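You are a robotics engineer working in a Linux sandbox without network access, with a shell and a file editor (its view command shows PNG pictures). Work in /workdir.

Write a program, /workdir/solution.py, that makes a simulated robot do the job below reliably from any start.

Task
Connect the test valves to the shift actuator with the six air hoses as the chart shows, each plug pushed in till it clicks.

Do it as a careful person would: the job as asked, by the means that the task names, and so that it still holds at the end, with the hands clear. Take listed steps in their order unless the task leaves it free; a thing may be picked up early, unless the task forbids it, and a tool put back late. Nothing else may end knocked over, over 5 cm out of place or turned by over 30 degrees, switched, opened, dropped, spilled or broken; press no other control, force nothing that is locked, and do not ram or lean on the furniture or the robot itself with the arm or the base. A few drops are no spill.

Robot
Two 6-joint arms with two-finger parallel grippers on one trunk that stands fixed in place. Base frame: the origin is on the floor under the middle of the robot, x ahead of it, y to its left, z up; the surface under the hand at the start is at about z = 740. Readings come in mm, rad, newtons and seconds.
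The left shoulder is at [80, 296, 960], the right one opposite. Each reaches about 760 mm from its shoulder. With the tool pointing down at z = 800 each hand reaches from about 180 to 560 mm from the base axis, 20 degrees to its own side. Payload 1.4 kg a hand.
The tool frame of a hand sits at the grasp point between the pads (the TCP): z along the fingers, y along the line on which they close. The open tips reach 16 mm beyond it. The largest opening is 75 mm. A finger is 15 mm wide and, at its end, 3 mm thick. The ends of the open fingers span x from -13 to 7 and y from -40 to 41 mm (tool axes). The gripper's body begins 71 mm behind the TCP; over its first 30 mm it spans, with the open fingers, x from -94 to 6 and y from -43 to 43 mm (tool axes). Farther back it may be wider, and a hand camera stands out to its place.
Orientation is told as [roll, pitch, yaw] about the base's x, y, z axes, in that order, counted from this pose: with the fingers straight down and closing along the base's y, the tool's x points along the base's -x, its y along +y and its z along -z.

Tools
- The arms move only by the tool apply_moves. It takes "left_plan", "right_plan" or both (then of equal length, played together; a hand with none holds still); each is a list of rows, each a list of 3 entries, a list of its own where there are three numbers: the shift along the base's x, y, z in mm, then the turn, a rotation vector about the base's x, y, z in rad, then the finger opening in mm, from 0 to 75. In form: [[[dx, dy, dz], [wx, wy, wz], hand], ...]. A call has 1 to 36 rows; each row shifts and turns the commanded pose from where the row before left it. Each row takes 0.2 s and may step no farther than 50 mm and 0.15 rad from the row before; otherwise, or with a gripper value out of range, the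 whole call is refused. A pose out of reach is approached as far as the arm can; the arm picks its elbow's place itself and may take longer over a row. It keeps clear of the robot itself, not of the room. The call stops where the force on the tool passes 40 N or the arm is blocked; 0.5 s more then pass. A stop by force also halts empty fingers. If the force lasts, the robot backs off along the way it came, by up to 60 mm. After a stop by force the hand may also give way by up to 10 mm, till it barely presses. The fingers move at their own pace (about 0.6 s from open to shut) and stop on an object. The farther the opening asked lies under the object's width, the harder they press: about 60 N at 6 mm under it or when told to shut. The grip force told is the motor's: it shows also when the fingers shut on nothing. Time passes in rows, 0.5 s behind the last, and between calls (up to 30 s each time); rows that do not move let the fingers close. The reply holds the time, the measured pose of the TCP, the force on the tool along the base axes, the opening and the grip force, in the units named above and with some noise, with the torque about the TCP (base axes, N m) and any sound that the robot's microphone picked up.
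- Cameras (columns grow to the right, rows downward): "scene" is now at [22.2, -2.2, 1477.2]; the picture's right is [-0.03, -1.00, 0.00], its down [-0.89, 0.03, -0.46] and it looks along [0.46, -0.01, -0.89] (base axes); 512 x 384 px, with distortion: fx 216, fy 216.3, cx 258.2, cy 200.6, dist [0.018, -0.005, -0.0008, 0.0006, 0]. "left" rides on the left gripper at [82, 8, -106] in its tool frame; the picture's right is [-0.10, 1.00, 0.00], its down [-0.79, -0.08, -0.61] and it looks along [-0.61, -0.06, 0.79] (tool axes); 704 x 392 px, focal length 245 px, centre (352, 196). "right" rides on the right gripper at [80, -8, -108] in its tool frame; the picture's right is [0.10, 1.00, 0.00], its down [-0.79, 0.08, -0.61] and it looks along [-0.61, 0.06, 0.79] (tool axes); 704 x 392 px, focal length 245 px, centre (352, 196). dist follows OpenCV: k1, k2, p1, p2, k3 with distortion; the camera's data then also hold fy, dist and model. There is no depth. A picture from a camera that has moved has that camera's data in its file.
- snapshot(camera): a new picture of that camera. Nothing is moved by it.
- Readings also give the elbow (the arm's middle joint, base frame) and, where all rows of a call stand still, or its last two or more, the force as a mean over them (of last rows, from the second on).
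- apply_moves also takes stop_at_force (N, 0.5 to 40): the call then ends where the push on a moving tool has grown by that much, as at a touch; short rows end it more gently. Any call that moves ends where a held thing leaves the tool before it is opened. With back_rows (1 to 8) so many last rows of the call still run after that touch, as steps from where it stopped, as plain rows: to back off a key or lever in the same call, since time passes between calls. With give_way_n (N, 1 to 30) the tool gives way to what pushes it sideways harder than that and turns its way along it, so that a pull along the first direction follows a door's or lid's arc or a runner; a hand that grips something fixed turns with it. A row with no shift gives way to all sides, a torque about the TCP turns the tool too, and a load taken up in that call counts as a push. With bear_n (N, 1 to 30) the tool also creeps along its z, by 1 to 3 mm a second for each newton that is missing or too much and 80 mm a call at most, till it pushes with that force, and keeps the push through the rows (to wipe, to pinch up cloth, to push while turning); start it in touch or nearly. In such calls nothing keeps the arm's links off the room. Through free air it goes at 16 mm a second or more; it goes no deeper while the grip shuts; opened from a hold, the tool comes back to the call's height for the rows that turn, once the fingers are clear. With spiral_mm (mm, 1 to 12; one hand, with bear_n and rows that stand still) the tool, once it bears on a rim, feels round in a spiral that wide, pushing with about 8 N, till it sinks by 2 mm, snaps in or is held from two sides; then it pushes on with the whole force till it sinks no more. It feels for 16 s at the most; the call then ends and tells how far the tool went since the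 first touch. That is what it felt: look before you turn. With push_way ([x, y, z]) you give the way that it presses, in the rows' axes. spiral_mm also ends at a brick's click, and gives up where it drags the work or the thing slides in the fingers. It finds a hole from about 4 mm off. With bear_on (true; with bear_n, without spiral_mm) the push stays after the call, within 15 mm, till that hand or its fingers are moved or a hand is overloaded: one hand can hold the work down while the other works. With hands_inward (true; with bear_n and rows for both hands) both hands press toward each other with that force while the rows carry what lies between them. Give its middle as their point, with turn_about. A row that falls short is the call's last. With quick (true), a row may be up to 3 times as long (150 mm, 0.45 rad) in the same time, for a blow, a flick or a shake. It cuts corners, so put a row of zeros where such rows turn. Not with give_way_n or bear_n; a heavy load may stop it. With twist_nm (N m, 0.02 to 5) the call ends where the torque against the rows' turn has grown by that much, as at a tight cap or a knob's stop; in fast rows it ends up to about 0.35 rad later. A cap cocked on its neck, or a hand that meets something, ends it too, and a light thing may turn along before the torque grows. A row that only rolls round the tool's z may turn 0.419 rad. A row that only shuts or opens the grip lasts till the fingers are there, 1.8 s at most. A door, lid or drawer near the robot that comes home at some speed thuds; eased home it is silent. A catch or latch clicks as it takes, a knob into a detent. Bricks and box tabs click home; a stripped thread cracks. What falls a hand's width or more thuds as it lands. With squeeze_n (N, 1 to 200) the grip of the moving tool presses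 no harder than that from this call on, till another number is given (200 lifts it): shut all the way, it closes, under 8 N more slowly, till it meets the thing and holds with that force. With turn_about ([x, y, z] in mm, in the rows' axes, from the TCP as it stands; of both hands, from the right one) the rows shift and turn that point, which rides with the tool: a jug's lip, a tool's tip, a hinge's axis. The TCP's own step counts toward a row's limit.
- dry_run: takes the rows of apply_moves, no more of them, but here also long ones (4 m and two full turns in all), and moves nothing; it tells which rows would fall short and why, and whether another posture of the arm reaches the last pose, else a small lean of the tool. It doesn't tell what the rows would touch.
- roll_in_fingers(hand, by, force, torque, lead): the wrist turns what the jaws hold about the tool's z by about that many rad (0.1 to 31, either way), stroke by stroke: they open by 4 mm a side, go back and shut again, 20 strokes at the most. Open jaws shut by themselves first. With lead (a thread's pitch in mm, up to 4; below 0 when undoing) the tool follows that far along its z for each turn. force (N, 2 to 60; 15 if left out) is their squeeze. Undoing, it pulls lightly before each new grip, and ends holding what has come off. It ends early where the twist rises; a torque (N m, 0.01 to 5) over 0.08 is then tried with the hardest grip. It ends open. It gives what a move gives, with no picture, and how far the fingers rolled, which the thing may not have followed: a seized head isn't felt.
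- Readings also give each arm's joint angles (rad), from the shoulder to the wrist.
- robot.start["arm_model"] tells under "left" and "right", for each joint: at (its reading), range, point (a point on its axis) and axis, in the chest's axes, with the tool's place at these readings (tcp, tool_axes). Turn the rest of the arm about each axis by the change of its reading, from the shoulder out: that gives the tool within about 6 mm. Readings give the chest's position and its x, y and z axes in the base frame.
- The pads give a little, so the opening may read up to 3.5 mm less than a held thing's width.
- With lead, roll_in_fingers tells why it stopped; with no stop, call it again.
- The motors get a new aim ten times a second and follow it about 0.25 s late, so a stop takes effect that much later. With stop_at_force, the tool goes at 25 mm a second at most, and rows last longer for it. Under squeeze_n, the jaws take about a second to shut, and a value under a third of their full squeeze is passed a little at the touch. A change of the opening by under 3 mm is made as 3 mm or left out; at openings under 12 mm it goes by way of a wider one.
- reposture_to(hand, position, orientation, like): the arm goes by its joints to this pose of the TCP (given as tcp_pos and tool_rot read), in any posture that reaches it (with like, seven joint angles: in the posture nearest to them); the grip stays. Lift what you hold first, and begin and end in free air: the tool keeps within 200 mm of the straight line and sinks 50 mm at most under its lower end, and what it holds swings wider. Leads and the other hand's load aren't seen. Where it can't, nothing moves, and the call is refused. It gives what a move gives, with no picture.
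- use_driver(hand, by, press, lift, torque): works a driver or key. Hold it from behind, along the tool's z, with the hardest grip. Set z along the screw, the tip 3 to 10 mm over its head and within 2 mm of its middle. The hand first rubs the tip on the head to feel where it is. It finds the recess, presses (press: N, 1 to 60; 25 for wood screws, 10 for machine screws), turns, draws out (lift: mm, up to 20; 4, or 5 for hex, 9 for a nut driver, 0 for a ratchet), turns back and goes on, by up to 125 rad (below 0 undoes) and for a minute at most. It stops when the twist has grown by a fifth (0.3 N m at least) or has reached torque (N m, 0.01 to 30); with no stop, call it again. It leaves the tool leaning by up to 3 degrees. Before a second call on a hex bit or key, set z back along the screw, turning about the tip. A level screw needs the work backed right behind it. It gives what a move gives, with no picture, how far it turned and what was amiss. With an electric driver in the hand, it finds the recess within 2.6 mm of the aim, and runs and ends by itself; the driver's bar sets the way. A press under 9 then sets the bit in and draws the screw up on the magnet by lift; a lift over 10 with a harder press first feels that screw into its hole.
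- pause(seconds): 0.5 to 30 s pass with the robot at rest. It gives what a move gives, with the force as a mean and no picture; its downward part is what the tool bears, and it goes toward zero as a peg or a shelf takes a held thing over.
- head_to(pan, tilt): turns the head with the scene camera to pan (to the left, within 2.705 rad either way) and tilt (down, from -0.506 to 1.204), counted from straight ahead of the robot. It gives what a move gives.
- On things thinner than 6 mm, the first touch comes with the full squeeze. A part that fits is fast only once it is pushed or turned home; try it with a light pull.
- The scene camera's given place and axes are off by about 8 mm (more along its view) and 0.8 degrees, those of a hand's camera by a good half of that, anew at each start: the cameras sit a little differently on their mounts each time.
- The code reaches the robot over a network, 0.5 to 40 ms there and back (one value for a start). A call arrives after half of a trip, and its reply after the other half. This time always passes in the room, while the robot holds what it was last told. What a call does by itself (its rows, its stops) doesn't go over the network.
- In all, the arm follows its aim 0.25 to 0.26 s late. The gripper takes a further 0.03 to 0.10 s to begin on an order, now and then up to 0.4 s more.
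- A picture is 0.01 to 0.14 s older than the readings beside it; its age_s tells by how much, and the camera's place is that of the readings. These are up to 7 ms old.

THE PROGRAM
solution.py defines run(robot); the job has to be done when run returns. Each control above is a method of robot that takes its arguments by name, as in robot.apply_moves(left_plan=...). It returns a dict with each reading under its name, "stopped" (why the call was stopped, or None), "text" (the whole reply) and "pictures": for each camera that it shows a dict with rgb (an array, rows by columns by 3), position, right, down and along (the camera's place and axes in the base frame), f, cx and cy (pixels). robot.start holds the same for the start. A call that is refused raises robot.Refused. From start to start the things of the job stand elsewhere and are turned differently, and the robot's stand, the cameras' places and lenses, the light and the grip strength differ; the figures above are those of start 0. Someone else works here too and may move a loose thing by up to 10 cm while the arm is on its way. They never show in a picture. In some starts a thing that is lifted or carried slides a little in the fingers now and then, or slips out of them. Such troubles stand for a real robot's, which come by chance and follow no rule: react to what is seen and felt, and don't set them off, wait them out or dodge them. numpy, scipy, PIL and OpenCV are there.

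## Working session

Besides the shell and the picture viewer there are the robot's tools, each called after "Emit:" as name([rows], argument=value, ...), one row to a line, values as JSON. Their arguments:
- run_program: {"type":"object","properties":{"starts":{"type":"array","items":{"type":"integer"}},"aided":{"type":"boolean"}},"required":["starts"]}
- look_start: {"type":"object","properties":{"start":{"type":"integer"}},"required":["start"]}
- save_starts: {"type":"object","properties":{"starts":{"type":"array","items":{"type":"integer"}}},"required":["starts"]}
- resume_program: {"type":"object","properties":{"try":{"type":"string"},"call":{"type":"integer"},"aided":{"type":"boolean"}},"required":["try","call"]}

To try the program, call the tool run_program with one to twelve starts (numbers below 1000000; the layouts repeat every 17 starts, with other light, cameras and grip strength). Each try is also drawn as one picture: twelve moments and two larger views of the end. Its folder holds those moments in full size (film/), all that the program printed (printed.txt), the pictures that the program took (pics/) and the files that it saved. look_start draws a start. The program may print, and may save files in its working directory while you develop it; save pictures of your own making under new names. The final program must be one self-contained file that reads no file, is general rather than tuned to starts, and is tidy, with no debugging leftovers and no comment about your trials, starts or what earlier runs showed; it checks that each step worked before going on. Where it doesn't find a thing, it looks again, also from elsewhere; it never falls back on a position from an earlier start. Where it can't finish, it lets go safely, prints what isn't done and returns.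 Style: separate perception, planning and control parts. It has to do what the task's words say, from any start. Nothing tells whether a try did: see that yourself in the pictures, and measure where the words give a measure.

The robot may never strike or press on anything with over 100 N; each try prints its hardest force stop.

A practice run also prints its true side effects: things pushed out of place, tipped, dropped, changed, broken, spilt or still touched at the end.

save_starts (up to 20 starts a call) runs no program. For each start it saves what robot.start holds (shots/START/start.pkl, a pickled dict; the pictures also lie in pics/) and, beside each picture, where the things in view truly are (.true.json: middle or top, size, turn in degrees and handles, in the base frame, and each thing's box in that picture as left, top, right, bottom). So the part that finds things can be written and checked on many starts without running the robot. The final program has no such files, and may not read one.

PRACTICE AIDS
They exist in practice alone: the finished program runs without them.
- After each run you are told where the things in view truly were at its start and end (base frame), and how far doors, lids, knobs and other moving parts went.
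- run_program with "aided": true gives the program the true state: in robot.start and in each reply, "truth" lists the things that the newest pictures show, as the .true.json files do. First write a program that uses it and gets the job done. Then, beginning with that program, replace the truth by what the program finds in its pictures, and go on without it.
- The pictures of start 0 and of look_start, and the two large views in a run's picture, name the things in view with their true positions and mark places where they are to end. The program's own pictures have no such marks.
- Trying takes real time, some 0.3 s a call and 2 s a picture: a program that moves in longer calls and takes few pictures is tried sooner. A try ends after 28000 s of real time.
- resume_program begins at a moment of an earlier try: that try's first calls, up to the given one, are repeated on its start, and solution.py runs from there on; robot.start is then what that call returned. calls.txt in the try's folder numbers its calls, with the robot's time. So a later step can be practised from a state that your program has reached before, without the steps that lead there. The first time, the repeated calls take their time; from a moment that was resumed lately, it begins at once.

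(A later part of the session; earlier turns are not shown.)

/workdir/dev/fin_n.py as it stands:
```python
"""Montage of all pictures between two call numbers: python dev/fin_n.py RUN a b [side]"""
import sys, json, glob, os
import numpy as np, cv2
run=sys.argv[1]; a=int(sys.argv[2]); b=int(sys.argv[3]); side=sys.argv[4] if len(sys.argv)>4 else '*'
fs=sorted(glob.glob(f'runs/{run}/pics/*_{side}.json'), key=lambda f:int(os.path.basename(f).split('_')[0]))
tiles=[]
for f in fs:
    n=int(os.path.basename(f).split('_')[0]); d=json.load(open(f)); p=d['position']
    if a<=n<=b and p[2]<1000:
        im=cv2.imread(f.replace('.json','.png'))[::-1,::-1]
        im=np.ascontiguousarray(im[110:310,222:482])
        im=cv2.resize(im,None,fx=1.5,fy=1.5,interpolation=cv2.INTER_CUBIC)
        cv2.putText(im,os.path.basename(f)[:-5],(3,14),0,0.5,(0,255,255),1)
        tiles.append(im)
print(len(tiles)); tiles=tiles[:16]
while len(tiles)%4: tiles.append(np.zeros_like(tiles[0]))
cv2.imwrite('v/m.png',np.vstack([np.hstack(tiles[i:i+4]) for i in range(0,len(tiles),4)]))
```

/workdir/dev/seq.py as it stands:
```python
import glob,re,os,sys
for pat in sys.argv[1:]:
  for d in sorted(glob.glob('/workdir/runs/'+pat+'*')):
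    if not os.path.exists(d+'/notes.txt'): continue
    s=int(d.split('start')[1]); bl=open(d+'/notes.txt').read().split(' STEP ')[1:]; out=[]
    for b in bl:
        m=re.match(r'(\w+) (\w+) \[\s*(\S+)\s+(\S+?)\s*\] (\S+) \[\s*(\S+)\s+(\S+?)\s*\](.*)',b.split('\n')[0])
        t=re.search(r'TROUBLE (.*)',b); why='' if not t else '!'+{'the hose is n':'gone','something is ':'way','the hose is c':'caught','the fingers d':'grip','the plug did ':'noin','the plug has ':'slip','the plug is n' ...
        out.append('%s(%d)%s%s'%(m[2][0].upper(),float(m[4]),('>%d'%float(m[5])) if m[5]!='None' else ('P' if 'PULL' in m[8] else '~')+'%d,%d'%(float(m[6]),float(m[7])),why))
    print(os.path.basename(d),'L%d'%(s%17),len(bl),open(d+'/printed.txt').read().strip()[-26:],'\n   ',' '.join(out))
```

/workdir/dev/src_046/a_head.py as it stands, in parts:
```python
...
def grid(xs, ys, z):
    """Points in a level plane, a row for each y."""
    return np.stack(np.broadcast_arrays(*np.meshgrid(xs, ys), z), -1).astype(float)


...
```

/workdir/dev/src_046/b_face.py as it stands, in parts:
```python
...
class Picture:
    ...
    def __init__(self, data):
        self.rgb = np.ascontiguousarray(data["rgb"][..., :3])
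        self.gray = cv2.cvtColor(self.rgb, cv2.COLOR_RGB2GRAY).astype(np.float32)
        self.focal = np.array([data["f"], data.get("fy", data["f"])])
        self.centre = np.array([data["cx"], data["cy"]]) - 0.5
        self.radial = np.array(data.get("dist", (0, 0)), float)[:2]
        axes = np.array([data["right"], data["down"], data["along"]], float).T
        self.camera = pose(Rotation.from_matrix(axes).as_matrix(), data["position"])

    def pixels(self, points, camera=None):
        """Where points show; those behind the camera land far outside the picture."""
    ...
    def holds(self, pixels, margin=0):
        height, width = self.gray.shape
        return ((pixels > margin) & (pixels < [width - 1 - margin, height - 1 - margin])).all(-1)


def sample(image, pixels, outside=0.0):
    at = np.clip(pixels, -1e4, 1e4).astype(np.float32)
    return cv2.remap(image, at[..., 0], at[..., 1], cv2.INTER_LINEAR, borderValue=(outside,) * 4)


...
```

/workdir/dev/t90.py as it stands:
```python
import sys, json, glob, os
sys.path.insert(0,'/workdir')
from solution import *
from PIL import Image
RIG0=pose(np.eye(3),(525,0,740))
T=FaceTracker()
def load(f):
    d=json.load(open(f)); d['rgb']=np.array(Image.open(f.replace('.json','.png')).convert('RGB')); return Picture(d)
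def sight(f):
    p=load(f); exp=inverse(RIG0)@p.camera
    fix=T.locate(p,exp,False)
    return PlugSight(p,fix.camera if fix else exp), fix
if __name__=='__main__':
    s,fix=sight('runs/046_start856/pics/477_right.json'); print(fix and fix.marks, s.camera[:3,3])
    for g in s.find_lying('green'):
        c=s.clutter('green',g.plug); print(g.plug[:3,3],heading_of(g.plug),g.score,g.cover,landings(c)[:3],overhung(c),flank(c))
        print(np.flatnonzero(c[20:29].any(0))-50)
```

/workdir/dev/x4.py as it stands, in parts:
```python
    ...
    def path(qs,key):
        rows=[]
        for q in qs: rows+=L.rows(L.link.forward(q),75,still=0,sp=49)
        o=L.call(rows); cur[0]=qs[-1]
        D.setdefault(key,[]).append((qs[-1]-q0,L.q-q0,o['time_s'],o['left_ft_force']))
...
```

Emit:
run_program(starts=[859,860,861,862,863,864,865,866,873])

```text
start 859: the program ran to its end; ended at 801 s after 466 calls; force stops 1, the hardest at 40 N; side effects: none; picture: runs/049_start859/film.png
truly, at the start (base frame, mm): blue air hose middle [343.0, 183.0, 743.0]; blue hose plug middle [469.0, 228.0, 748.0], turned -88.0 degrees; blue hose plug middle [472.0, 148.0, 748.0], turned -88.0 degrees; green air hose middle [341.0, -52.0, 743.0]; green hose plug middle [473.0, -30.0, 748.0], turned -98.0 degrees; green hose plug middle [462.0, -109.0, 748.0], turned -98.0 degrees; red air hose middle [266.0, 193.0, 744.0]; red hose plug middle [377.0, 267.0, 748.0], turned -73.0 degrees; red hose plug middle [399.0, 191.0, 748.0], turned -73.0 degrees; yellow air hose middle [256.0, -230.0, 743.0]; yellow hose plug middle [354.0, -140.0, 748.0], turned -65.0 degrees; yellow hose plug middle [389.0, -212.0, 748.0], turned -65.0 degrees; white air hose middle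 [277.0, 69.0, 743.0]; white hose plug middle [410.0, 82.0, 748.0], turned -102.0 degrees; white hose plug middle [393.0, 3.0, 748.0], turned -102.0 degrees; orange air hose middle [332.0, -340.0, 743.0]
truly, at the end (base frame, mm): blue air hose middle [409.0, 102.0, 758.0]; blue hose plug middle [508.0, 250.0, 780.0], turned -90.0 degrees; blue hose plug middle [508.0, -51.0, 780.0], turned -91.0 degrees; green air hose middle [424.0, 39.0, 760.0]; green hose plug middle [508.0, 210.0, 780.0], turned -90.0 degrees; green hose plug middle [508.0, -131.0, 780.0], turned -90.0 degrees; red air hose middle [408.0, 43.0, 771.0]; red hose plug middle [508.0, -89.0, 780.0], turned -90.0 degrees; red hose plug middle [508.0, 170.0, 780.0], turned -90.0 degrees; yellow air hose middle [422.0, -40.0, 761.0]; yellow hose plug middle [508.0, 130.0, 780.0], turned -90.0 degrees; yellow hose plug middle [508.0, -211.0, 780.0], turned -90.0 degrees; white air hose middle [432.0, -66.0, 764.0]; white hose plug middle [508.0, 90.0, 780.0], turned -90.0 degrees; white hose plug middle [507.0, -249.0, 780.0], turned -90.0 degrees; orange air hose middle [413.0, -64.0, 764.0]
All six hoses are connected.

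start 860: the program ran to its end; ended at 1184 s after 674 calls; force stops 0; side effects: none; picture: runs/049_start860/film.png
truly, at the start (base frame, mm): blue air hose middle [320.0, 221.0, 743.0]; blue hose plug middle [453.0, 228.0, 748.0], turned -105.0 degrees; blue hose plug middle [433.0, 150.0, 748.0], turned -105.0 degrees; green air hose middle [257.0, -55.0, 745.0]; green hose plug middle [381.0, -2.0, 748.0], turned -83.0 degrees; green hose plug middle [385.0, -81.0, 748.0], turned -85.0 degrees; red air hose middle [326.0, 330.0, 743.0]; red hose plug middle [458.0, 354.0, 748.0], turned -97.0 degrees; red hose plug middle [448.0, 275.0, 748.0], turned -97.0 degrees; yellow air hose middle [347.0, -116.0, 747.0]; yellow hose plug middle [465.0, -82.0, 748.0], turned -83.0 degrees; yellow hose plug middle [474.0, -162.0, 748.0], turned -83.0 degrees; white air hose middle [332.0, 12.0, 743.0]; white hose plug middle [453.0, 68.0, 748.0], turned -81.0 degrees; white hose plug middle [463.0, -11.0, 748.0], turned -82.0 degrees; orange air hose middle [251.0, -160.0, 743.0]
truly, at the end (base frame, mm): blue air hose middle [410.0, 104.0, 758.0]; blue hose plug middle [508.0, 250.0, 780.0], turned -90.0 degrees; blue hose plug middle [508.0, -51.0, 780.0], turned -90.0 degrees; green air hose middle [425.0, 39.0, 757.0]; green hose plug middle [508.0, 210.0, 780.0], turned -90.0 degrees; green hose plug middle [508.0, -131.0, 780.0], turned -90.0 degrees; red air hose middle [408.0, 43.0, 771.0]; red hose plug middle [508.0, -89.0, 780.0], turned -90.0 degrees; red hose plug middle [508.0, 170.0, 780.0], turned -90.0 degrees; yellow air hose middle [430.0, -52.0, 766.0]; yellow hose plug middle [508.0, 130.0, 780.0], turned 93.0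 degrees; yellow hose plug middle [508.0, -211.0, 780.0], turned -90.0 degrees; white air hose middle [443.0, -57.0, 768.0]; white hose plug middle [507.0, 90.0, 780.0], turned -89.0 degrees; white hose plug middle [507.0, -249.0, 780.0], turned -91.0 degrees; orange air hose middle [406.0, -61.0, 775.0]
All six hoses are connected.

start 861: the program ran to its end; ended at 731 s after 433 calls; force stops 0; side effects: none; picture: runs/049_start861/film.png
truly, at the start (base frame, mm): blue air hose middle [316.0, 189.0, 744.0]; blue hose plug middle [437.0, 233.0, 748.0], turned -85.0 degrees; blue hose plug middle [448.0, 156.0, 748.0], turned -88.0 degrees; green air hose middle [254.0, 58.0, 743.0]; green hose plug middle [387.0, 43.0, 748.0], turned -114.0 degrees; green hose plug middle [355.0, -30.0, 748.0], turned -114.0 degrees; red air hose middle [294.0, 276.0, 744.0]; red hose plug middle [401.0, 361.0, 748.0], turned -67.0 degrees; red hose plug middle [424.0, 287.0, 748.0], turned -74.0 degrees; yellow air hose middle [317.0, -117.0, 743.0]; yellow hose plug middle [447.0, -84.0, 748.0], turned -93.0 degrees; yellow hose plug middle [442.0, -164.0, 748.0], turned -93.0 degrees; white air hose middle [331.0, 85.0, 744.0]; white hose plug middle [461.0, 112.0, 748.0], turned -100.0 degrees; white hose plug middle [447.0, 33.0, 748.0], turned -100.0 degrees; orange air hose middle [342.0, -258.0, 743.0]
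truly, at the end (base frame, mm): blue air hose middle [439.0, 78.0, 766.0]; blue hose plug middle [508.0, 250.0, 780.0], turned -89.0 degrees; blue hose plug middle [508.0, -51.0, 780.0], turned -90.0 degrees; green air hose middle [425.0, 35.0, 757.0]; green hose plug middle [508.0, 210.0, 780.0], turned -90.0 degrees; green hose plug middle [508.0, -131.0, 780.0], turned -90.0 degrees; red air hose middle [426.0, 56.0, 772.0]; red hose plug middle [508.0, 170.0, 780.0], turned -90.0 degrees; red hose plug middle [508.0, -89.0, 780.0], turned -91.0 degrees; yellow air hose middle [426.0, -43.0, 756.0]; yellow hose plug middle [508.0, 130.0, 780.0], turned -90.0 degrees; yellow hose plug middle [508.0, -211.0, 780.0], turned -90.0 degrees; white air hose middle [427.0, -77.0, 759.0]; white hose plug middle [508.0, 90.0, 780.0], turned -90.0 degrees; white hose plug middle [508.0, -249.0, 780.0], turned -90.0 degrees; orange air hose middle [405.0, -63.0, 773.0]
All six hoses are connected.

start 862: the program ran to its end; ended at 678 s after 409 calls; force stops 0; side effects: none; picture: runs/049_start862/film.png
truly, at the start (base frame, mm): blue air hose middle [295.0, 188.0, 744.0]; blue hose plug middle [425.0, 218.0, 748.0], turned -92.0 degrees; blue hose plug middle [419.0, 138.0, 748.0], turned -96.0 degrees; green air hose middle [255.0, -77.0, 743.0]; green hose plug middle [369.0, -5.0, 748.0], turned -70.0 degrees; green hose plug middle [387.0, -82.0, 748.0], turned -75.0 degrees; red air hose middle [377.0, 281.0, 743.0]; red hose plug middle [458.0, 386.0, 748.0], turned -55.0 degrees; red hose plug middle [505.0, 321.0, 748.0], turned -55.0 degrees; yellow air hose middle [259.0, -209.0, 743.0]; yellow hose plug middle [388.0,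 -167.0, 748.0], turned -87.0 degrees; yellow hose plug middle [384.0, -245.0, 748.0], turned -93.0 degrees; white air hose middle [319.0, 45.0, 743.0]; white hose plug middle [441.0, 84.0, 748.0], turned -84.0 degrees; white hose plug middle [450.0, 4.0, 748.0], turned -84.0 degrees; orange air hose middle [332.0, -305.0, 743.0]
truly, at the end (base frame, mm): blue air hose middle [409.0, 101.0, 758.0]; blue hose plug middle [508.0, 250.0, 780.0], turned -90.0 degrees; blue hose plug middle [508.0, -51.0, 780.0], turned -90.0 degrees; green air hose middle [424.0, 38.0, 760.0]; green hose plug middle [508.0, 210.0, 780.0], turned -90.0 degrees; green hose plug middle [508.0, -131.0, 780.0], turned -90.0 degrees; red air hose middle [408.0, 43.0, 771.0]; red hose plug middle [508.0, -89.0, 780.0], turned -90.0 degrees; red hose plug middle [508.0, 170.0, 780.0], turned -90.0 degrees; yellow air hose middle [422.0, -40.0, 761.0]; yellow hose plug middle [508.0, 130.0, 780.0], turned -90.0 degrees; yellow hose plug middle [508.0, -211.0, 780.0], turned -90.0 degrees; white air hose middle [423.0, -78.0, 759.0]; white hose plug middle [508.0, 90.0, 780.0], turned -90.0 degrees; white hose plug middle [508.0, -249.0, 780.0], turned -90.0 degrees; orange air hose middle [412.0, -65.0, 766.0]
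All six hoses are connected.

start 863: the program ran to its end; ended at 1177 s after 686 calls; force stops 0; side effects: none; picture: runs/049_start863/film.png
truly, at the start (base frame, mm): blue air hose middle [289.0, 133.0, 744.0]; blue hose plug middle [396.0, 214.0, 748.0], turned -68.0 degrees; blue hose plug middle [422.0, 137.0, 748.0], turned -71.0 degrees; green air hose middle [287.0, 49.0, 744.0]; green hose plug middle [420.0, 56.0, 748.0], turned -101.0 degrees; green hose plug middle [403.0, -15.0, 748.0], turned -103.0 degrees; red air hose middle [337.0, 283.0, 743.0]; red hose plug middle [423.0, 385.0, 748.0], turned -58.0 degrees; red hose plug middle [466.0, 317.0, 748.0], turned -58.0 degrees; yellow air hose middle [314.0, -144.0, 743.0]; yellow hose plug middle [421.0, -65.0, 748.0], turned -71.0 degrees; yellow hose plug middle [447.0, -140.0, 748.0], turned -71.0 degrees; white air hose middle [319.0, 63.0, 743.0]; white hose plug middle [446.0, 102.0, 748.0], turned -87.0 degrees; white hose plug middle [446.0, 22.0, 748.0], turned -90.0 degrees; orange air hose middle [280.0, -273.0, 743.0]
truly, at the end (base frame, mm): blue air hose middle [424.0, 77.0, 762.0]; blue hose plug middle [507.0, 250.0, 780.0], turned -90.0 degrees; blue hose plug middle [508.0, -51.0, 780.0], turned 90.0 degrees; green air hose middle [428.0, 28.0, 762.0]; green hose plug middle [508.0, 209.0, 780.0], turned -88.0 degrees; green hose plug middle [508.0, -131.0, 780.0], turned -90.0 degrees; red air hose middle [408.0, 40.0, 770.0]; red hose plug middle [508.0, -89.0, 780.0], turned -90.0 degrees; red hose plug middle [508.0, 170.0, 780.0], turned -89.0 degrees; yellow air hose middle [423.0, -42.0, 759.0]; yellow hose plug middle [508.0,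 130.0, 780.0], turned -90.0 degrees; yellow hose plug middle [508.0, -211.0, 779.0], turned -90.0 degrees; white air hose middle [433.0, -71.0, 762.0]; white hose plug middle [508.0, 90.0, 780.0], turned -90.0 degrees; white hose plug middle [508.0, -249.0, 780.0], turned -91.0 degrees; orange air hose middle [414.0, -64.0, 764.0]
All six hoses are connected.

start 864: the program ran to its end; ended at 887 s after 525 calls; force stops 0; side effects: none; picture: runs/049_start864/film.png
truly, at the start (base frame, mm): blue air hose middle [281.0, 196.0, 743.0]; blue hose plug middle [408.0, 238.0, 748.0], turned -89.0 degrees; blue hose plug middle [409.0, 158.0, 748.0], turned -89.0 degrees; green air hose middle [249.0, 21.0, 744.0]; green hose plug middle [370.0, 69.0, 748.0], turned -87.0 degrees; green hose plug middle [381.0, -10.0, 748.0], turned -86.0 degrees; red air hose middle [363.0, 377.0, 743.0]; red hose plug middle [495.0, 396.0, 748.0], turned -99.0 degrees; red hose plug middle [482.0, 317.0, 748.0], turned -99.0 degrees; yellow air hose middle [321.0, -51.0, 743.0]; yellow hose plug middle [454.0, -54.0, 748.0], turned -109.0 degrees; yellow hose plug middle [429.0, -130.0, 748.0], turned -109.0 degrees; white air hose middle [334.0, 55.0, 743.0]; white hose plug middle [456.0, 108.0, 748.0], turned -84.0 degrees; white hose plug middle [465.0, 28.0, 748.0], turned -84.0 degrees; orange air hose middle [380.0, -399.0, 743.0]
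truly, at the end (base frame, mm): blue air hose middle [411.0, 101.0, 756.0]; blue hose plug middle [508.0, 250.0, 780.0], turned -90.0 degrees; blue hose plug middle [508.0, -51.0, 780.0], turned -90.0 degrees; green air hose middle [424.0, 43.0, 759.0]; green hose plug middle [508.0, 210.0, 780.0], turned -90.0 degrees; green hose plug middle [507.0, -131.0, 780.0], turned -91.0 degrees; red air hose middle [408.0, 43.0, 771.0]; red hose plug middle [508.0, -89.0, 780.0], turned -90.0 degrees; red hose plug middle [508.0, 170.0, 780.0], turned -90.0 degrees; yellow air hose middle [423.0, -41.0, 757.0]; yellow hose plug middle [508.0, 130.0, 780.0], turned -90.0 degrees; yellow hose plug middle [508.0, -211.0, 780.0], turned -90.0 degrees; white air hose middle [423.0, -77.0, 760.0]; white hose plug middle [508.0, 90.0, 780.0], turned -90.0 degrees; white hose plug middle [508.0, -249.0, 780.0], turned -90.0 degrees; orange air hose middle [417.0, -63.0, 761.0]
All six hoses are connected.

start 865: the program ran to its end; ended at 2118 s after 1081 calls; force stops 0; side effects: none; picture: runs/049_start865/film.png
truly, at the start (base frame, mm): blue air hose middle [306.0, 64.0, 745.0]; blue hose plug middle [416.0, 146.0, 748.0], turned -70.0 degrees; blue hose plug middle [436.0, 62.0, 748.0], turned -71.0 degrees; green air hose middle [280.0, -21.0, 745.0]; green hose plug middle [413.0, -24.0, 748.0], turned -105.0 degrees; green hose plug middle [388.0, -100.0, 748.0], turned -112.0 degrees; red air hose middle [462.0, 453.0, 743.0]; red hose plug middle [589.0, 409.0, 748.0], turned -127.0 degrees; red hose plug middle [541.0, 345.0, 748.0], turned -127.0 degrees; yellow air hose middle [335.0, -89.0, 743.0]; yellow hose plug middle [469.0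, -81.0, 748.0], turned -104.0 degrees; yellow hose plug middle [449.0, -158.0, 748.0], turned -104.0 degrees; white air hose middle [320.0, 65.0, 745.0]; white hose plug middle [453.0, 103.0, 748.0], turned -90.0 degrees; white hose plug middle [441.0, 19.0, 748.0], turned -94.0 degrees; orange air hose middle [343.0, -298.0, 743.0]
truly, at the end (base frame, mm): blue air hose middle [442.0, 116.0, 763.0]; blue hose plug middle [506.0, 249.0, 780.0], turned -88.0 degrees; blue hose plug middle [479.0, 61.0, 750.0], turned 36.0 degrees; green air hose middle [452.0, 41.0, 764.0]; green hose plug middle [506.0, 209.0, 780.0], turned -87.0 degrees; green hose plug middle [507.0, -131.0, 780.0], turned -91.0 degrees; red air hose middle [417.0, 46.0, 769.0]; red hose plug middle [508.0, -89.0, 780.0], turned -90.0 degrees; red hose plug middle [505.0, 169.0, 780.0], turned -88.0 degrees; yellow air hose middle [426.0, -47.0, 759.0]; yellow hose plug middle [508.0, 130.0, 780.0], turned -90.0 degrees; yellow hose plug middle [508.0, -211.0, 780.0], turned -91.0 degrees; white air hose middle [448.0, -59.0, 763.0]; white hose plug middle [508.0, 90.0, 780.0], turned -89.0 degrees; white hose plug middle [507.0, -249.0, 780.0], turned -91.0 degrees; orange air hose middle [369.0, -227.0, 750.0]
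Not seen to be connected: valve 1, valve 2, valve 3, valve 6, SPLIT A

start 866: the program ran to its end; ended at 723 s after 428 calls; force stops 0; side effects: none; picture: runs/049_start866/film.png
truly, at the start (base frame, mm): blue air hose middle [277.0, 190.0, 743.0]; blue hose plug middle [407.0, 221.0, 748.0], turned -94.0 degrees; blue hose plug middle [401.0, 141.0, 748.0], turned -94.0 degrees; green air hose middle [344.0, 19.0, 743.0]; green hose plug middle [468.0, 66.0, 748.0], turned -87.0 degrees; green hose plug middle [473.0, -14.0, 748.0], turned -87.0 degrees; red air hose middle [327.0, 367.0, 743.0]; red hose plug middle [456.0, 400.0, 748.0], turned -93.0 degrees; red hose plug middle [452.0, 320.0, 748.0], turned -93.0 degrees; yellow air hose middle [282.0, -91.0, 743.0]; yellow hose plug middle [414.0, -67.0, 748.0], turned -97.0 degrees; yellow hose plug middle [404.0, -146.0, 748.0], turned -97.0 degrees; white air hose middle [276.0, 69.0, 744.0]; white hose plug middle [409.0, 80.0, 748.0], turned -103.0 degrees; white hose plug middle [391.0, 2.0, 748.0], turned -103.0 degrees; orange air hose middle [254.0, -278.0, 743.0]
truly, at the end (base frame, mm): blue air hose middle [409.0, 99.0, 759.0]; blue hose plug middle [508.0, 250.0, 780.0], turned -90.0 degrees; blue hose plug middle [508.0, -51.0, 780.0], turned -90.0 degrees; green air hose middle [431.0, 29.0, 762.0]; green hose plug middle [508.0, 210.0, 780.0], turned -90.0 degrees; green hose plug middle [508.0, -131.0, 780.0], turned -90.0 degrees; red air hose middle [409.0, 43.0, 771.0]; red hose plug middle [508.0, -89.0, 780.0], turned -90.0 degrees; red hose plug middle [508.0, 170.0, 780.0], turned -90.0 degrees; yellow air hose middle [422.0, -39.0, 759.0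]; yellow hose plug middle [508.0, 130.0, 780.0], turned -89.0 degrees; yellow hose plug middle [508.0, -211.0, 780.0], turned -91.0 degrees; white air hose middle [427.0, -68.0, 761.0]; white hose plug middle [508.0, 90.0, 780.0], turned -91.0 degrees; white hose plug middle [508.0, -249.0, 780.0], turned -92.0 degrees; orange air hose middle [414.0, -63.0, 764.0]
All six hoses are connected.

start 873: the program ran to its end; ended at 860 s after 516 calls; force stops 0; side effects: none; picture: runs/049_start873/film.png
truly, at the start (base frame, mm): blue air hose middle [276.0, 212.0, 743.0]; blue hose plug middle [407.0, 235.0, 748.0], turned -98.0 degrees; blue hose plug middle [397.0, 155.0, 748.0], turned -98.0 degrees; green air hose middle [253.0, 57.0, 743.0]; green hose plug middle [386.0, 65.0, 748.0], turned -104.0 degrees; green hose plug middle [367.0, -12.0, 748.0], turned -104.0 degrees; red air hose middle [327.0, 399.0, 743.0]; red hose plug middle [461.0, 401.0, 748.0], turned -107.0 degrees; red hose plug middle [438.0, 324.0, 748.0], turned -107.0 degrees; yellow air hose middle [341.0, -66.0, 743.0]; yellow hose plug middle [474.0, -55.0, 748.0], turned -103.0 degrees; yellow hose plug middle [457.0, -133.0, 748.0], turned -103.0 degrees; white air hose middle [343.0, 96.0, 744.0]; white hose plug middle [468.0, 143.0, 748.0], turned -90.0 degrees; white hose plug middle [468.0, 63.0, 748.0], turned -90.0 degrees; orange air hose middle [335.0, -256.0, 743.0]
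truly, at the end (base frame, mm): blue air hose middle [408.0, 99.0, 760.0]; blue hose plug middle [508.0, 250.0, 780.0], turned -90.0 degrees; blue hose plug middle [508.0, -51.0, 780.0], turned -90.0 degrees; green air hose middle [427.0, 43.0, 759.0]; green hose plug middle [508.0, 210.0, 780.0], turned -89.0 degrees; green hose plug middle [508.0, -131.0, 780.0], turned -91.0 degrees; red air hose middle [409.0, 43.0, 772.0]; red hose plug middle [508.0, -89.0, 780.0], turned -90.0 degrees; red hose plug middle [508.0, 170.0, 780.0], turned -90.0 degrees; yellow air hose middle [425.0, -42.0, 756.0]; yellow hose plug middle [508.0, 130.0, 780.0], turned -90.0 degrees; yellow hose plug middle [508.0, -211.0, 780.0], turned -91.0 degrees; white air hose middle [461.0, -50.0, 773.0]; white hose plug middle [507.0, 89.0, 780.0], turned -89.0 degrees; white hose plug middle [507.0, -249.0, 780.0], turned -92.0 degrees; orange air hose middle [392.0, -60.0, 758.0]
All six hoses are connected.
```

```bash
cd /workdir && cat > dev/fin_s.py <<'EOF'
"""Top views (stitched from both hands) at each survey of a final run: python dev/fin_s.py RUN first count"""
exec(open('/workdir/dev/t90.py').read().split("if __name__")[0])
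run=sys.argv[1]; first=int(sys.argv[2]); count=int(sys.argv[3])
fs=sorted(glob.glob(f'runs/{run}/pics/*_left.json')+glob.glob(f'runs/{run}/pics/*_right.json'), key=lambda f:int(os.path.basename(f).split('_')[0]))
D=[json.load(open(f)) for f in fs]
num=lambda f:int(os.path.basename(f).split('_')[0])
pairs=[i for i in range(3,len(fs)-1) if 'left' in fs[i] and 'right' in fs[i+1] and num(fs[i+1])==num(fs[i])+1 and D[i]['position'][2]>1080 and D[i+1]['position'][2]>1080]
high=[i for i in pairs if D[i]['position'][0]>205 and i-2 in pairs]
print(len(high),[num(fs[i]) for i in high])
P=grid(np.arange(330,-330,-1.25),np.arange(20,-330,-1.25),5)[...,[1,0,2]]
tiles=[]
for n,i in list(enumerate(high))[first:first+count]:
    im=np.zeros(P.shape[:2]+(3,),np.uint8)
    for k in (i-2,i-1,i,i+1):
        s,_=sight(fs[k]); px=s.picture.pixels(P,s.camera)
        m=s.picture.holds(px)&(P[...,1]*s.camera[1,3]>=0)
        im[m]=sample(s.picture.rgb,px)[m][:,::-1]
    cv2.putText(im,f'{n} #{num(fs[i])}',(3,14),0,0.5,(0,255,255),1); tiles.append(im)
while len(tiles)%3: tiles.append(np.zeros_like(tiles[0]))
cv2.imwrite('v/m.png',np.vstack([np.hstack(tiles[i:i+3]) for i in range(0,len(tiles),3)]))
EOF
python dev/fin_s.py 049_start865 0 15
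```

```text
60 [57, 87, 119, 151, 186, 240, 260, 303, 326, 354, 373, 394, 443, 472, 488, 519, 535, 552, 566, 579, 593, 609, 623, 636, 649, 663, 676, 690, 703, 716, 730, 743, 757, 770, 783, 797, 810, 823, 837, 850, 863, 877, 890, 903, 916, 930, 943, 956, 970, 983, 996, 1009, 1023, 1036, 1049, 1062, 1076, 1089, 1102, 1115]
```

View /workdir/v/m.png

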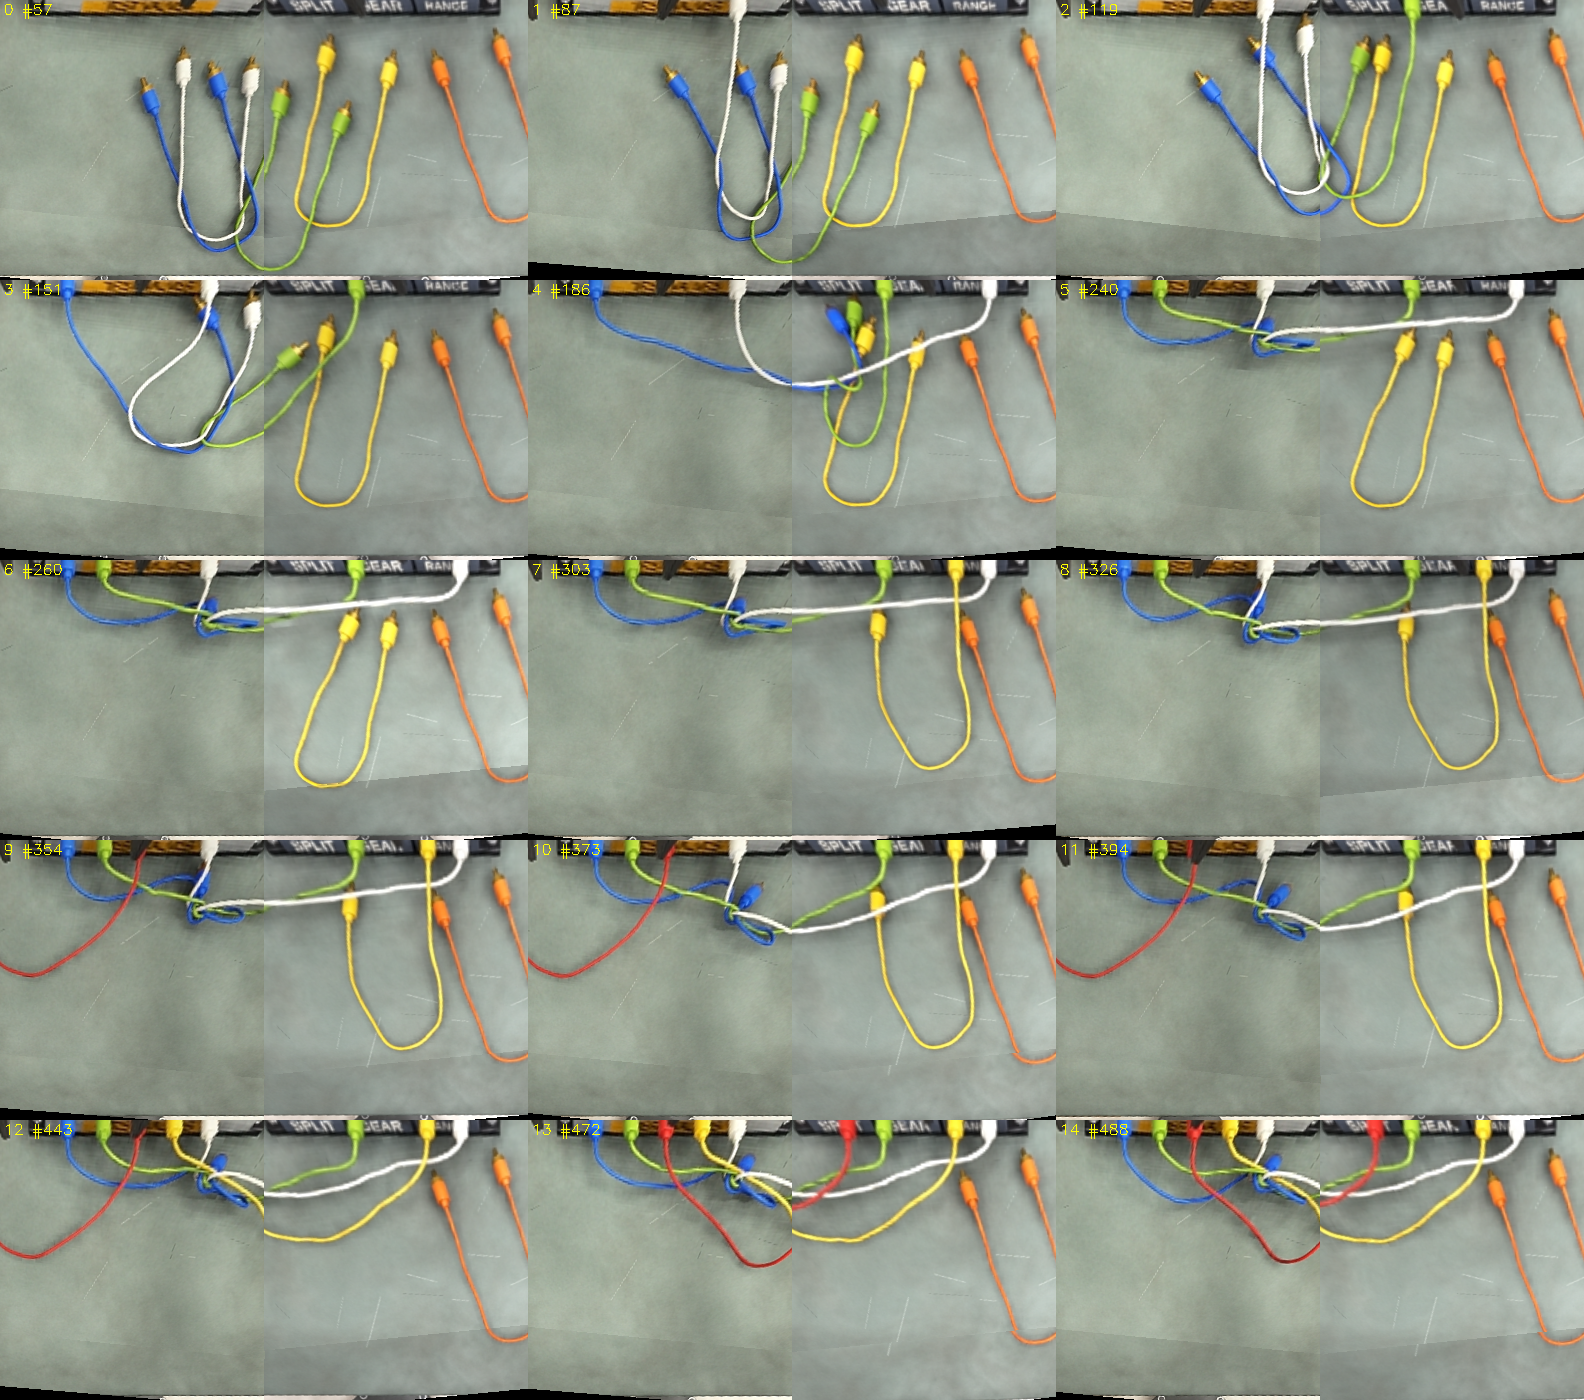

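```bash
cd /workdir && for d in runs/0[2-4]*_start*; do n=${d##*start}; if [ $((n % 17)) -eq 15 ] && [ -f $d/notes.txt ]; then echo "== $d: $(tail -1 $d/printed.txt | cut -c1-80)"; python dev/seq.py $(basename $d) | cut -c1-420; fi; done; cat dev/t64.py | head -40
```

```text
== runs/030_start15: Not connected: valve 3, valve 4, valve 6, SPLIT A, SPLIT B, GEAR B, RANGE B
030_start15 L15 22 , SPLIT B, GEAR B, RANGE B 
    Y(-156)>-211 G(-20)~-58,-30 B(141)>250 G(-12)~-58,-30 G(-94)>-131 W(108)>90!way W(110)>90!way B(56)~-58,270 Y(-79)~-58,-30 G(118)~-58,-70 B(186)~-58,290 G(45)>210 W(148)~-58,10!grip W(133)~-58,-10!stopped in row 2 (le W(130)~-58,-10 Y(71)~-58,-170 W(-46)~-58,10 W(119)>90!slip R(350)>170!noin W(118)>90 Y(-158)>130!slip Y(-147)>130!grip
== runs/032_start32: Not seen to be connected: valve 4, valve 6, SPLIT B, GEAR B, RANGE B
032_start32 L15 28 , SPLIT B, GEAR B, RANGE B 
    W(102)>90 B(142)>250 Y(-155)>-211 G(-67)>-131 B(56)~-58,130 Y(-81)~-58,-170 B(124)~-58,170 G(60)~-58,130 G(124)~-58,30 W(73)P-159,-71!grip B(109)~-58,170 B(154)>-51 G(-71)P-244,-79 R(351)>170 W(-15)~-58,30 W(31)~-175,-120 G(-37)~-58,-90!moved G(-51)~-58,-110!grip G(-57)P-257,-116 W(-94)~-175,-180 W(-158)~-58,290 G(90)~-58,50 G(50)>210 Y(-120)~-58,-170!way W(208)~-175,-180!way W(213)~-58,410 W(349)~-175,-180!stopp
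== runs/034_start100: All six hoses are connected.
034_start100 L15 18 l six hoses are connected. 
    W(102)>90 B(140)>250 Y(-155)>-211 G(-72)>-131 W(7)>-249 B(-149)>-51!stopped in row 5 (ri B(-157)>-51 R(351)>170 Y(-162)P-223,50!grip G(-166)>210!way G(-160)>210!stopped in row 7 (le G(-160)>210 Y(-191)P-208,42!stopped in row 16 (r Y(-198)P-212,59 Y(-3)>130 R(405)>-89 O(-239)>-169 O(-294)>50
== runs/034_start49: All six hoses are connected.
034_start49 L15 14 l six hoses are connected. 
    W(102)>90 B(142)>250 Y(-156)>-211 W(17)>-249 B(-79)>-51 G(-156)>-131 G(-127)>210 R(352)>170 Y(-111)P-217,33!stopped in row 20 (r Y(-115)P-209,5 Y(-38)>130 R(404)>-89 O(-220)>-169 O(-293)>50
== runs/034_start66: Not seen to be connected: SPLIT A, RANGE B
034_start66 L15 16 onnected: SPLIT A, RANGE B 
    G(-96)>-131 W(100)>90 B(136)>250 Y(-156)>-211 G(-21)>210 W(93)~-58,290!way Y(-79)>130 O(-221)>-169 O(-295)>50 W(93)~-175,-120!way W(93)~-175,-120!way W(93)~-58,-30!way W(93)~-175,-120!way R(352)>170 R(406)>-89 W(92)~-175,-120!way
== runs/034_start83: Not seen to be connected: valve 2, valve 3, valve 6, SPLIT B
034_start83 L15 20  valve 3, valve 6, SPLIT B 
    Y(-156)>-211 G(-97)>-131 W(25)>-249 B(-39)>-51 W(72)>90 B(76)~-58,250 B(243)>250 Y(-97)~-58,-410 Y(-395)~-175,0 Y(3)>130 G(-37)~-58,170 G(140)~-58,190!grip O(-221)>-169 G(130)~-58,190 G(136)>210!way G(133)~-58,190!grip G(135)P-209,-150 G(100)>210!way G(100)~-58,170!way G(98)P-217,-88
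== runs/035_start117: Not seen to be connected: SPLIT B, RANGE B
035_start117 L15 22 onnected: SPLIT B, RANGE B 
    W(103)~-58,190 B(143)>250 W(185)>90 W(22)~-58,150 B(45)>-51 G(-23)>210 G(-88)>-131 Y(-156)>-211 Y(-79)>130 W(165)P-216,-27 W(107)>-249!moved W(107)>-249!moved R(351)>170 O(-221)>-169 W(107)P-222,-77 W(115)>-249!moved W(115)>-249!moved W(115)P-135,-51!gone O(-295)>50 W(115)>-249!grip W(124)P-175,-68 W(118)P-181,-94
== runs/035_start134: Not seen to be connected: valve 5, SPLIT B, RANGE B
035_start134 L15 22  valve 5, SPLIT B, RANGE B 
    W(102)>90 B(142)>250 W(17)~-58,150 B(54)>-51 G(-42)>210 G(-73)>-131 Y(-156)>-211 W(175)P-187,183!grip Y(-80)>130 O(-221)>-169 O(-294)>50 W(188)P-226,257!stopped in row 17 (l W(192)P-242,251 R(352)>170 W(188)P-189,356!grip W(189)P-196,186!grip W(191)P-224,228 W(164)P-229,216 W(147)P-230,254!grip W(166)P-238,254 W(160)~-175,-120 W(3)~-175,-180
== runs/035_start151: All six hoses are connected.
035_start151 L15 17 l six hoses are connected. 
    W(102)~-58,190 B(146)>250 W(24)~-58,110 B(46)>-51 G(-14)>210 G(-84)>-131 Y(-156)>-211 Y(-79)>130 W(166)~-58,50 W(42)>-249 W(192)>90!stopped in row 19 (l W(116)>90!way W(113)>90 R(355)>170 R(410)>-89 O(-221)>-169 O(-294)>50
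== runs/035_start168: All six hoses are connected.
035_start168 L15 15 l six hoses are connected. 
    W(102)>90 B(141)>250 O(-221)>-169 W(17)>-249 B(-131)>-51 G(-132)>-131 G(-140)>210 R(352)>170 O(-294)>50 R(406)>-89 Y(-178)~-58,-290 Y(-128)>-211!noin Y(-211)>-211!noin Y(-213)>-211 Y(-283)>130
== runs/036_start355: Not seen to be connected: valve 1
036_start355 L15 32 n to be connected: valve 1 
    G(-95)>-131 W(24)>-249 W(74)>90 B(66)~-58,130 B(123)>250 G(-41)>210 B(74)~-58,-10!moved Y(-157)>-211 B(71)~-58,-10!moved B(71)P-212,-27 Y(-73)>130!way R(353)>170 Y(-75)>130 R(408)>-89 B(100)>-51!moved O(-221)>-169 B(96)P-223,-39!gone O(-294)>50 B(96)>-51!grip B(108)P-168,-4!stopped in row 9 (le B(100)P-171,-8 B(99)>-51!way B(100)>-51!grip B(101)P-176,-23 B(97)>-51!way B(99)>-51!way B(96)P-165,-26!gone B(97)>-51!s
== runs/037_start389: Not seen to be connected: valve 2, GEAR A
037_start389 L15 32 connected: valve 2, GEAR A 
    W(102)>90 B(142)>250 G(-70)>-131 W(13)>-249 G(-145)P-184,52 B(-110)~-58,10 B(7)>-51 Y(-175)>-211 G(-143)>210!way G(-145)>210!way G(-146)P-157,88!stopped in row 18 (r O(-221)>-169 G(-138)P-119,-247 O(-297)>50 G(-198)~-58,130!grip R(351)>170 R(408)>-89 Y(-219)~-58,-410!moved Y(-164)~-58,-290!moved G(-195)>210!moved Y(-220)P-185,35 Y(-149)>130!moved Y(-147)>130!moved G(-182)>210 Y(-118)>130!noin Y(115)>130!moved Y(1
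== runs/037_start406: Not seen to be connected: GEAR A
037_start406 L15 32 en to be connected: GEAR A 
    W(102)>90 B(142)>250 G(-66)>-131 W(10)>-249 G(-152)P-215,91 B(-118)~-58,10 B(7)>-51 Y(-184)>-211!grip Y(-188)>-211!grip G(-156)>210!way G(-158)>210!way G(-156)>210!way G(-157)>210!stopped in row 23 (l G(15)>210!grip G(7)>210!caught G(120)>210!caught G(122)>210!caught G(127)~-58,190 G(140)>210!caught G(140)>210!caught G(140)>210!caught G(140)>210!caught G(139)>210!caught G(142)>210 R(353)>170 R(406)>-89 Y(-176)>13
== runs/038_start423: All six hoses are connected.
038_start423 L15 18 l six hoses are connected. 
    W(102)>90 B(141)>250 W(17)>-249 G(-129)>210 Y(-162)>-211 Y(-161)>130!stopped in row 4 (ri G(-19)>-131 B(9)P-241,81!gone B(9)P-257,85!grip B(-29)P-198,78!gone Y(-31)P-209,58 B(-5)~-58,-50 R(353)>170 Y(14)>130 O(-221)>-169 O(-294)>50 B(-47)>-51 R(407)>-89
== runs/038_start440: All six hoses are connected.
038_start440 L15 16 l six hoses are connected. 
    W(102)>90 B(142)>250 W(16)>-249 B(-127)>-51 G(-145)>210!way G(-149)>210 G(-145)>-131!noin G(-131)>-131 R(353)>170 Y(-169)>130!caught Y(-177)>-211 Y(-43)P-218,-10 Y(-40)>130 O(-222)>-169 O(-294)>50 R(407)>-89
== runs/038_start457: All six hoses are connected.
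038_start457 L15 13 l six hoses are connected. 
    W(102)>90 B(142)>250 W(17)>-249 G(-134)>210 Y(-166)>-211 B(-134)>-51 Y(-167)>130 R(350)>170 O(-221)>-169 O(-295)>50 R(404)>-89 G(-133)>-131!noin G(-112)>-131
== runs/038_start474: All six hoses are connected.
038_start474 L15 35 l six hoses are connected. 
    W(103)>90 W(20)>-249 B(84)~-58,210 B(193)>250 G(-143)>-131 B(-54)>-51!way G(-66)P-177,65 Y(-172)>-211 G(-78)>210!way G(-78)>210!way Y(-98)>130 O(-221)>-169 O(-295)>50 G(-80)P-206,163!stopped in row 19 (r B(-101)>-51 R(352)>170 R(406)>-89 G(-110)P-171,100 G(-100)P-176,114!stopped in row 18 (r G(-100)P-181,120!stopped in row 17 (r G(-89)P-193,132!gone G(-89)P-192,132!gone G(-90)P-176,101!grip G(-90)P-179,99 G(-91)P
== runs/039_start491: All six hoses are connected.
039_start491 L15 21 l six hoses are connected. 
    W(102)>90 B(142)>250 W(18)>-249 G(-131)>210 Y(-164)>-211 B(-137)>-51!grip R(351)>170 R(406)>-89 O(-297)~-175,-360 O(-221)~-58,-350 B(-145)>-51 O(-359)~-58,-410 Y(-203)P-201,17 O(-346)>-169 O(-403)>50 G(-111)~-58,-130 Y(-78)>130!grip Y(-75)>130 G(-141)>-131!noin G(-135)>-131 Y(-211)>-211
== runs/039_start508: All six hoses are connected.
039_start508 L15 13 l six hoses are connected. 
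    W(102)>90 B(142)>250 W(19)>-249 G(-137)>210 B(-87)>-51 Y(-165)>-211 R(350)>170 Y(-159)>130 R(405)>-89 O(-221)>-169 O(-294)>50 G(-64)>-131!grip G(-68)>-131
== runs/039_start525: All six hoses are connected.
039_start525 L15 21 l six hoses are connected. 
    W(102)>90 B(142)>250 W(18)>-249!way W(22)>-249 B(-126)>-51 G(-142)>210!way R(352)>170 R(408)>-89 O(-221)~-58,-370 O(-297)~-175,-180 O(-187)~-58,-290 Y(-170)>-211!noin G(-144)>210!way G(-169)>210 G(-151)>-131!noin Y(-176)~-58,-130 Y(-206)>-211 Y(-130)>130 G(-73)>-131 O(-286)>-169 O(-325)>50
== runs/045_start695: Not seen to be connected: valve 1, valve 5, SPLIT A, GEAR A, RANGE B
045_start695 L15 45 , SPLIT A, GEAR A, RANGE B 
    W(103)>90 B(142)>250 O(-297)~-58,-370 O(-221)~-58,-290 G(-71)>-131 W(13)>-249 Y(-173)>-211!grip G(-155)>210!way G(-155)>210!way G(-155)>210!way G(-155)>210!way G(-156)>210!way G(-156)>210!way G(-157)>210!stopped in row 1 (le G(-169)~-58,130!way G(-180)P-199,36 G(-179)~-58,130!stopped in row 4 (ri G(-193)~-58,150!caught B(-85)>-51!way Y(-224)>-211 O(-288)>-169 G(46)~-58,-90!way G(47)~-58,-90 G(-68)>210!way G(-56)P
== runs/045_start712: Not seen to be connected: GEAR A, GEAR B
045_start712 L15 45  connected: GEAR A, GEAR B 
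    W(102)>90 B(142)>250 W(18)>-249 G(-131)>210 B(-137)>-51 G(-148)>-131 Y(-176)>-211 Y(-168)>130 R(353)>170 O(-221)>-169 O(-293)>50 R(405)>-89 G(-130)>-131 O(-169)>-169 G(-130)>-131 O(-168)>-169 G(-130)>-131 O(-168)>-169 G(-131)>-131 O(-168)>-169 G(-131)>-131 G(-131)>-131 G(-131)>-131 O(-170)>-169 G(-131)>-131 O(-168)>-169 G(-131)>-131 G(-131)>-131 G(-131)>-131 G(-131)>-131 G(-131)>-131 O(-170)>-169 G(-131)>-131 O(-
# t64.py RUN:n,n ... : offline planning on logged pictures
exec(open('/workdir/dev/base.py').read())
CH={'blue':(250.,-51.),'green':(210.,-131.),'red':(170.,-89.),'yellow':(130.,-211.),'white':(90.,-249.),'orange':(50.,-169.)}
class R: pass
def job_at(run,n):
    st,log=read_log(run); r=R(); r.start=st; j=Job(r); j.chart=CH
    for h in j.hands.values(): h.refer_to(RIG0)
    blocks=open(f'runs/{run}/notes.txt').read().split(' STEP ')[1:]; C=cycles(run)
    for (snaps,l),b in list(zip(C,blocks))[:n]:
        if l[4] is not None and 'TROUBLE' not in b: j.seated.add(l[4])
    snaps=C[n][0]; pairs=iter([[PlugSight(pic_of(l),l[6]) for l in snaps[i:i+2]] for i in range(0,len(snaps),2)]+[[]]*5)
    j._sights=lambda lookout: next(pairs)
    return j
if __name__=='__main__':
  for a in sys.argv[1:]:
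    run,ns=a.split(':')
    for n in map(int,ns.split(',')):
        j=job_at(run,n); NOTES.clear(); t=time.time(); L=j._loose_plugs(); t1=time.time()
        P=Planner(CH,j.hands); s=P.next_step(L,j.seated)
        print(run,n,'%.1f %.1fs'%(t1-t,time.time()-t1),len(j.seated),s and (s.hand,s.sighting.colour,s.socket,s.target[:2,3],s.refuge is not None and s.refuge[:2,3],s.hold is not None and s.hold[:2,3]))
        for x in NOTES:
            if 'loose' not in x: print('   ',x[7:])
```

```bash
cd /workdir && python dev/fin_s.py 049_start865 15 9 >/dev/null && cp v/m.png v/m1.png && python dev/fin_n.py 049_start865 535 700 && cp v/m.png v/m2.png
```

```text
12
```

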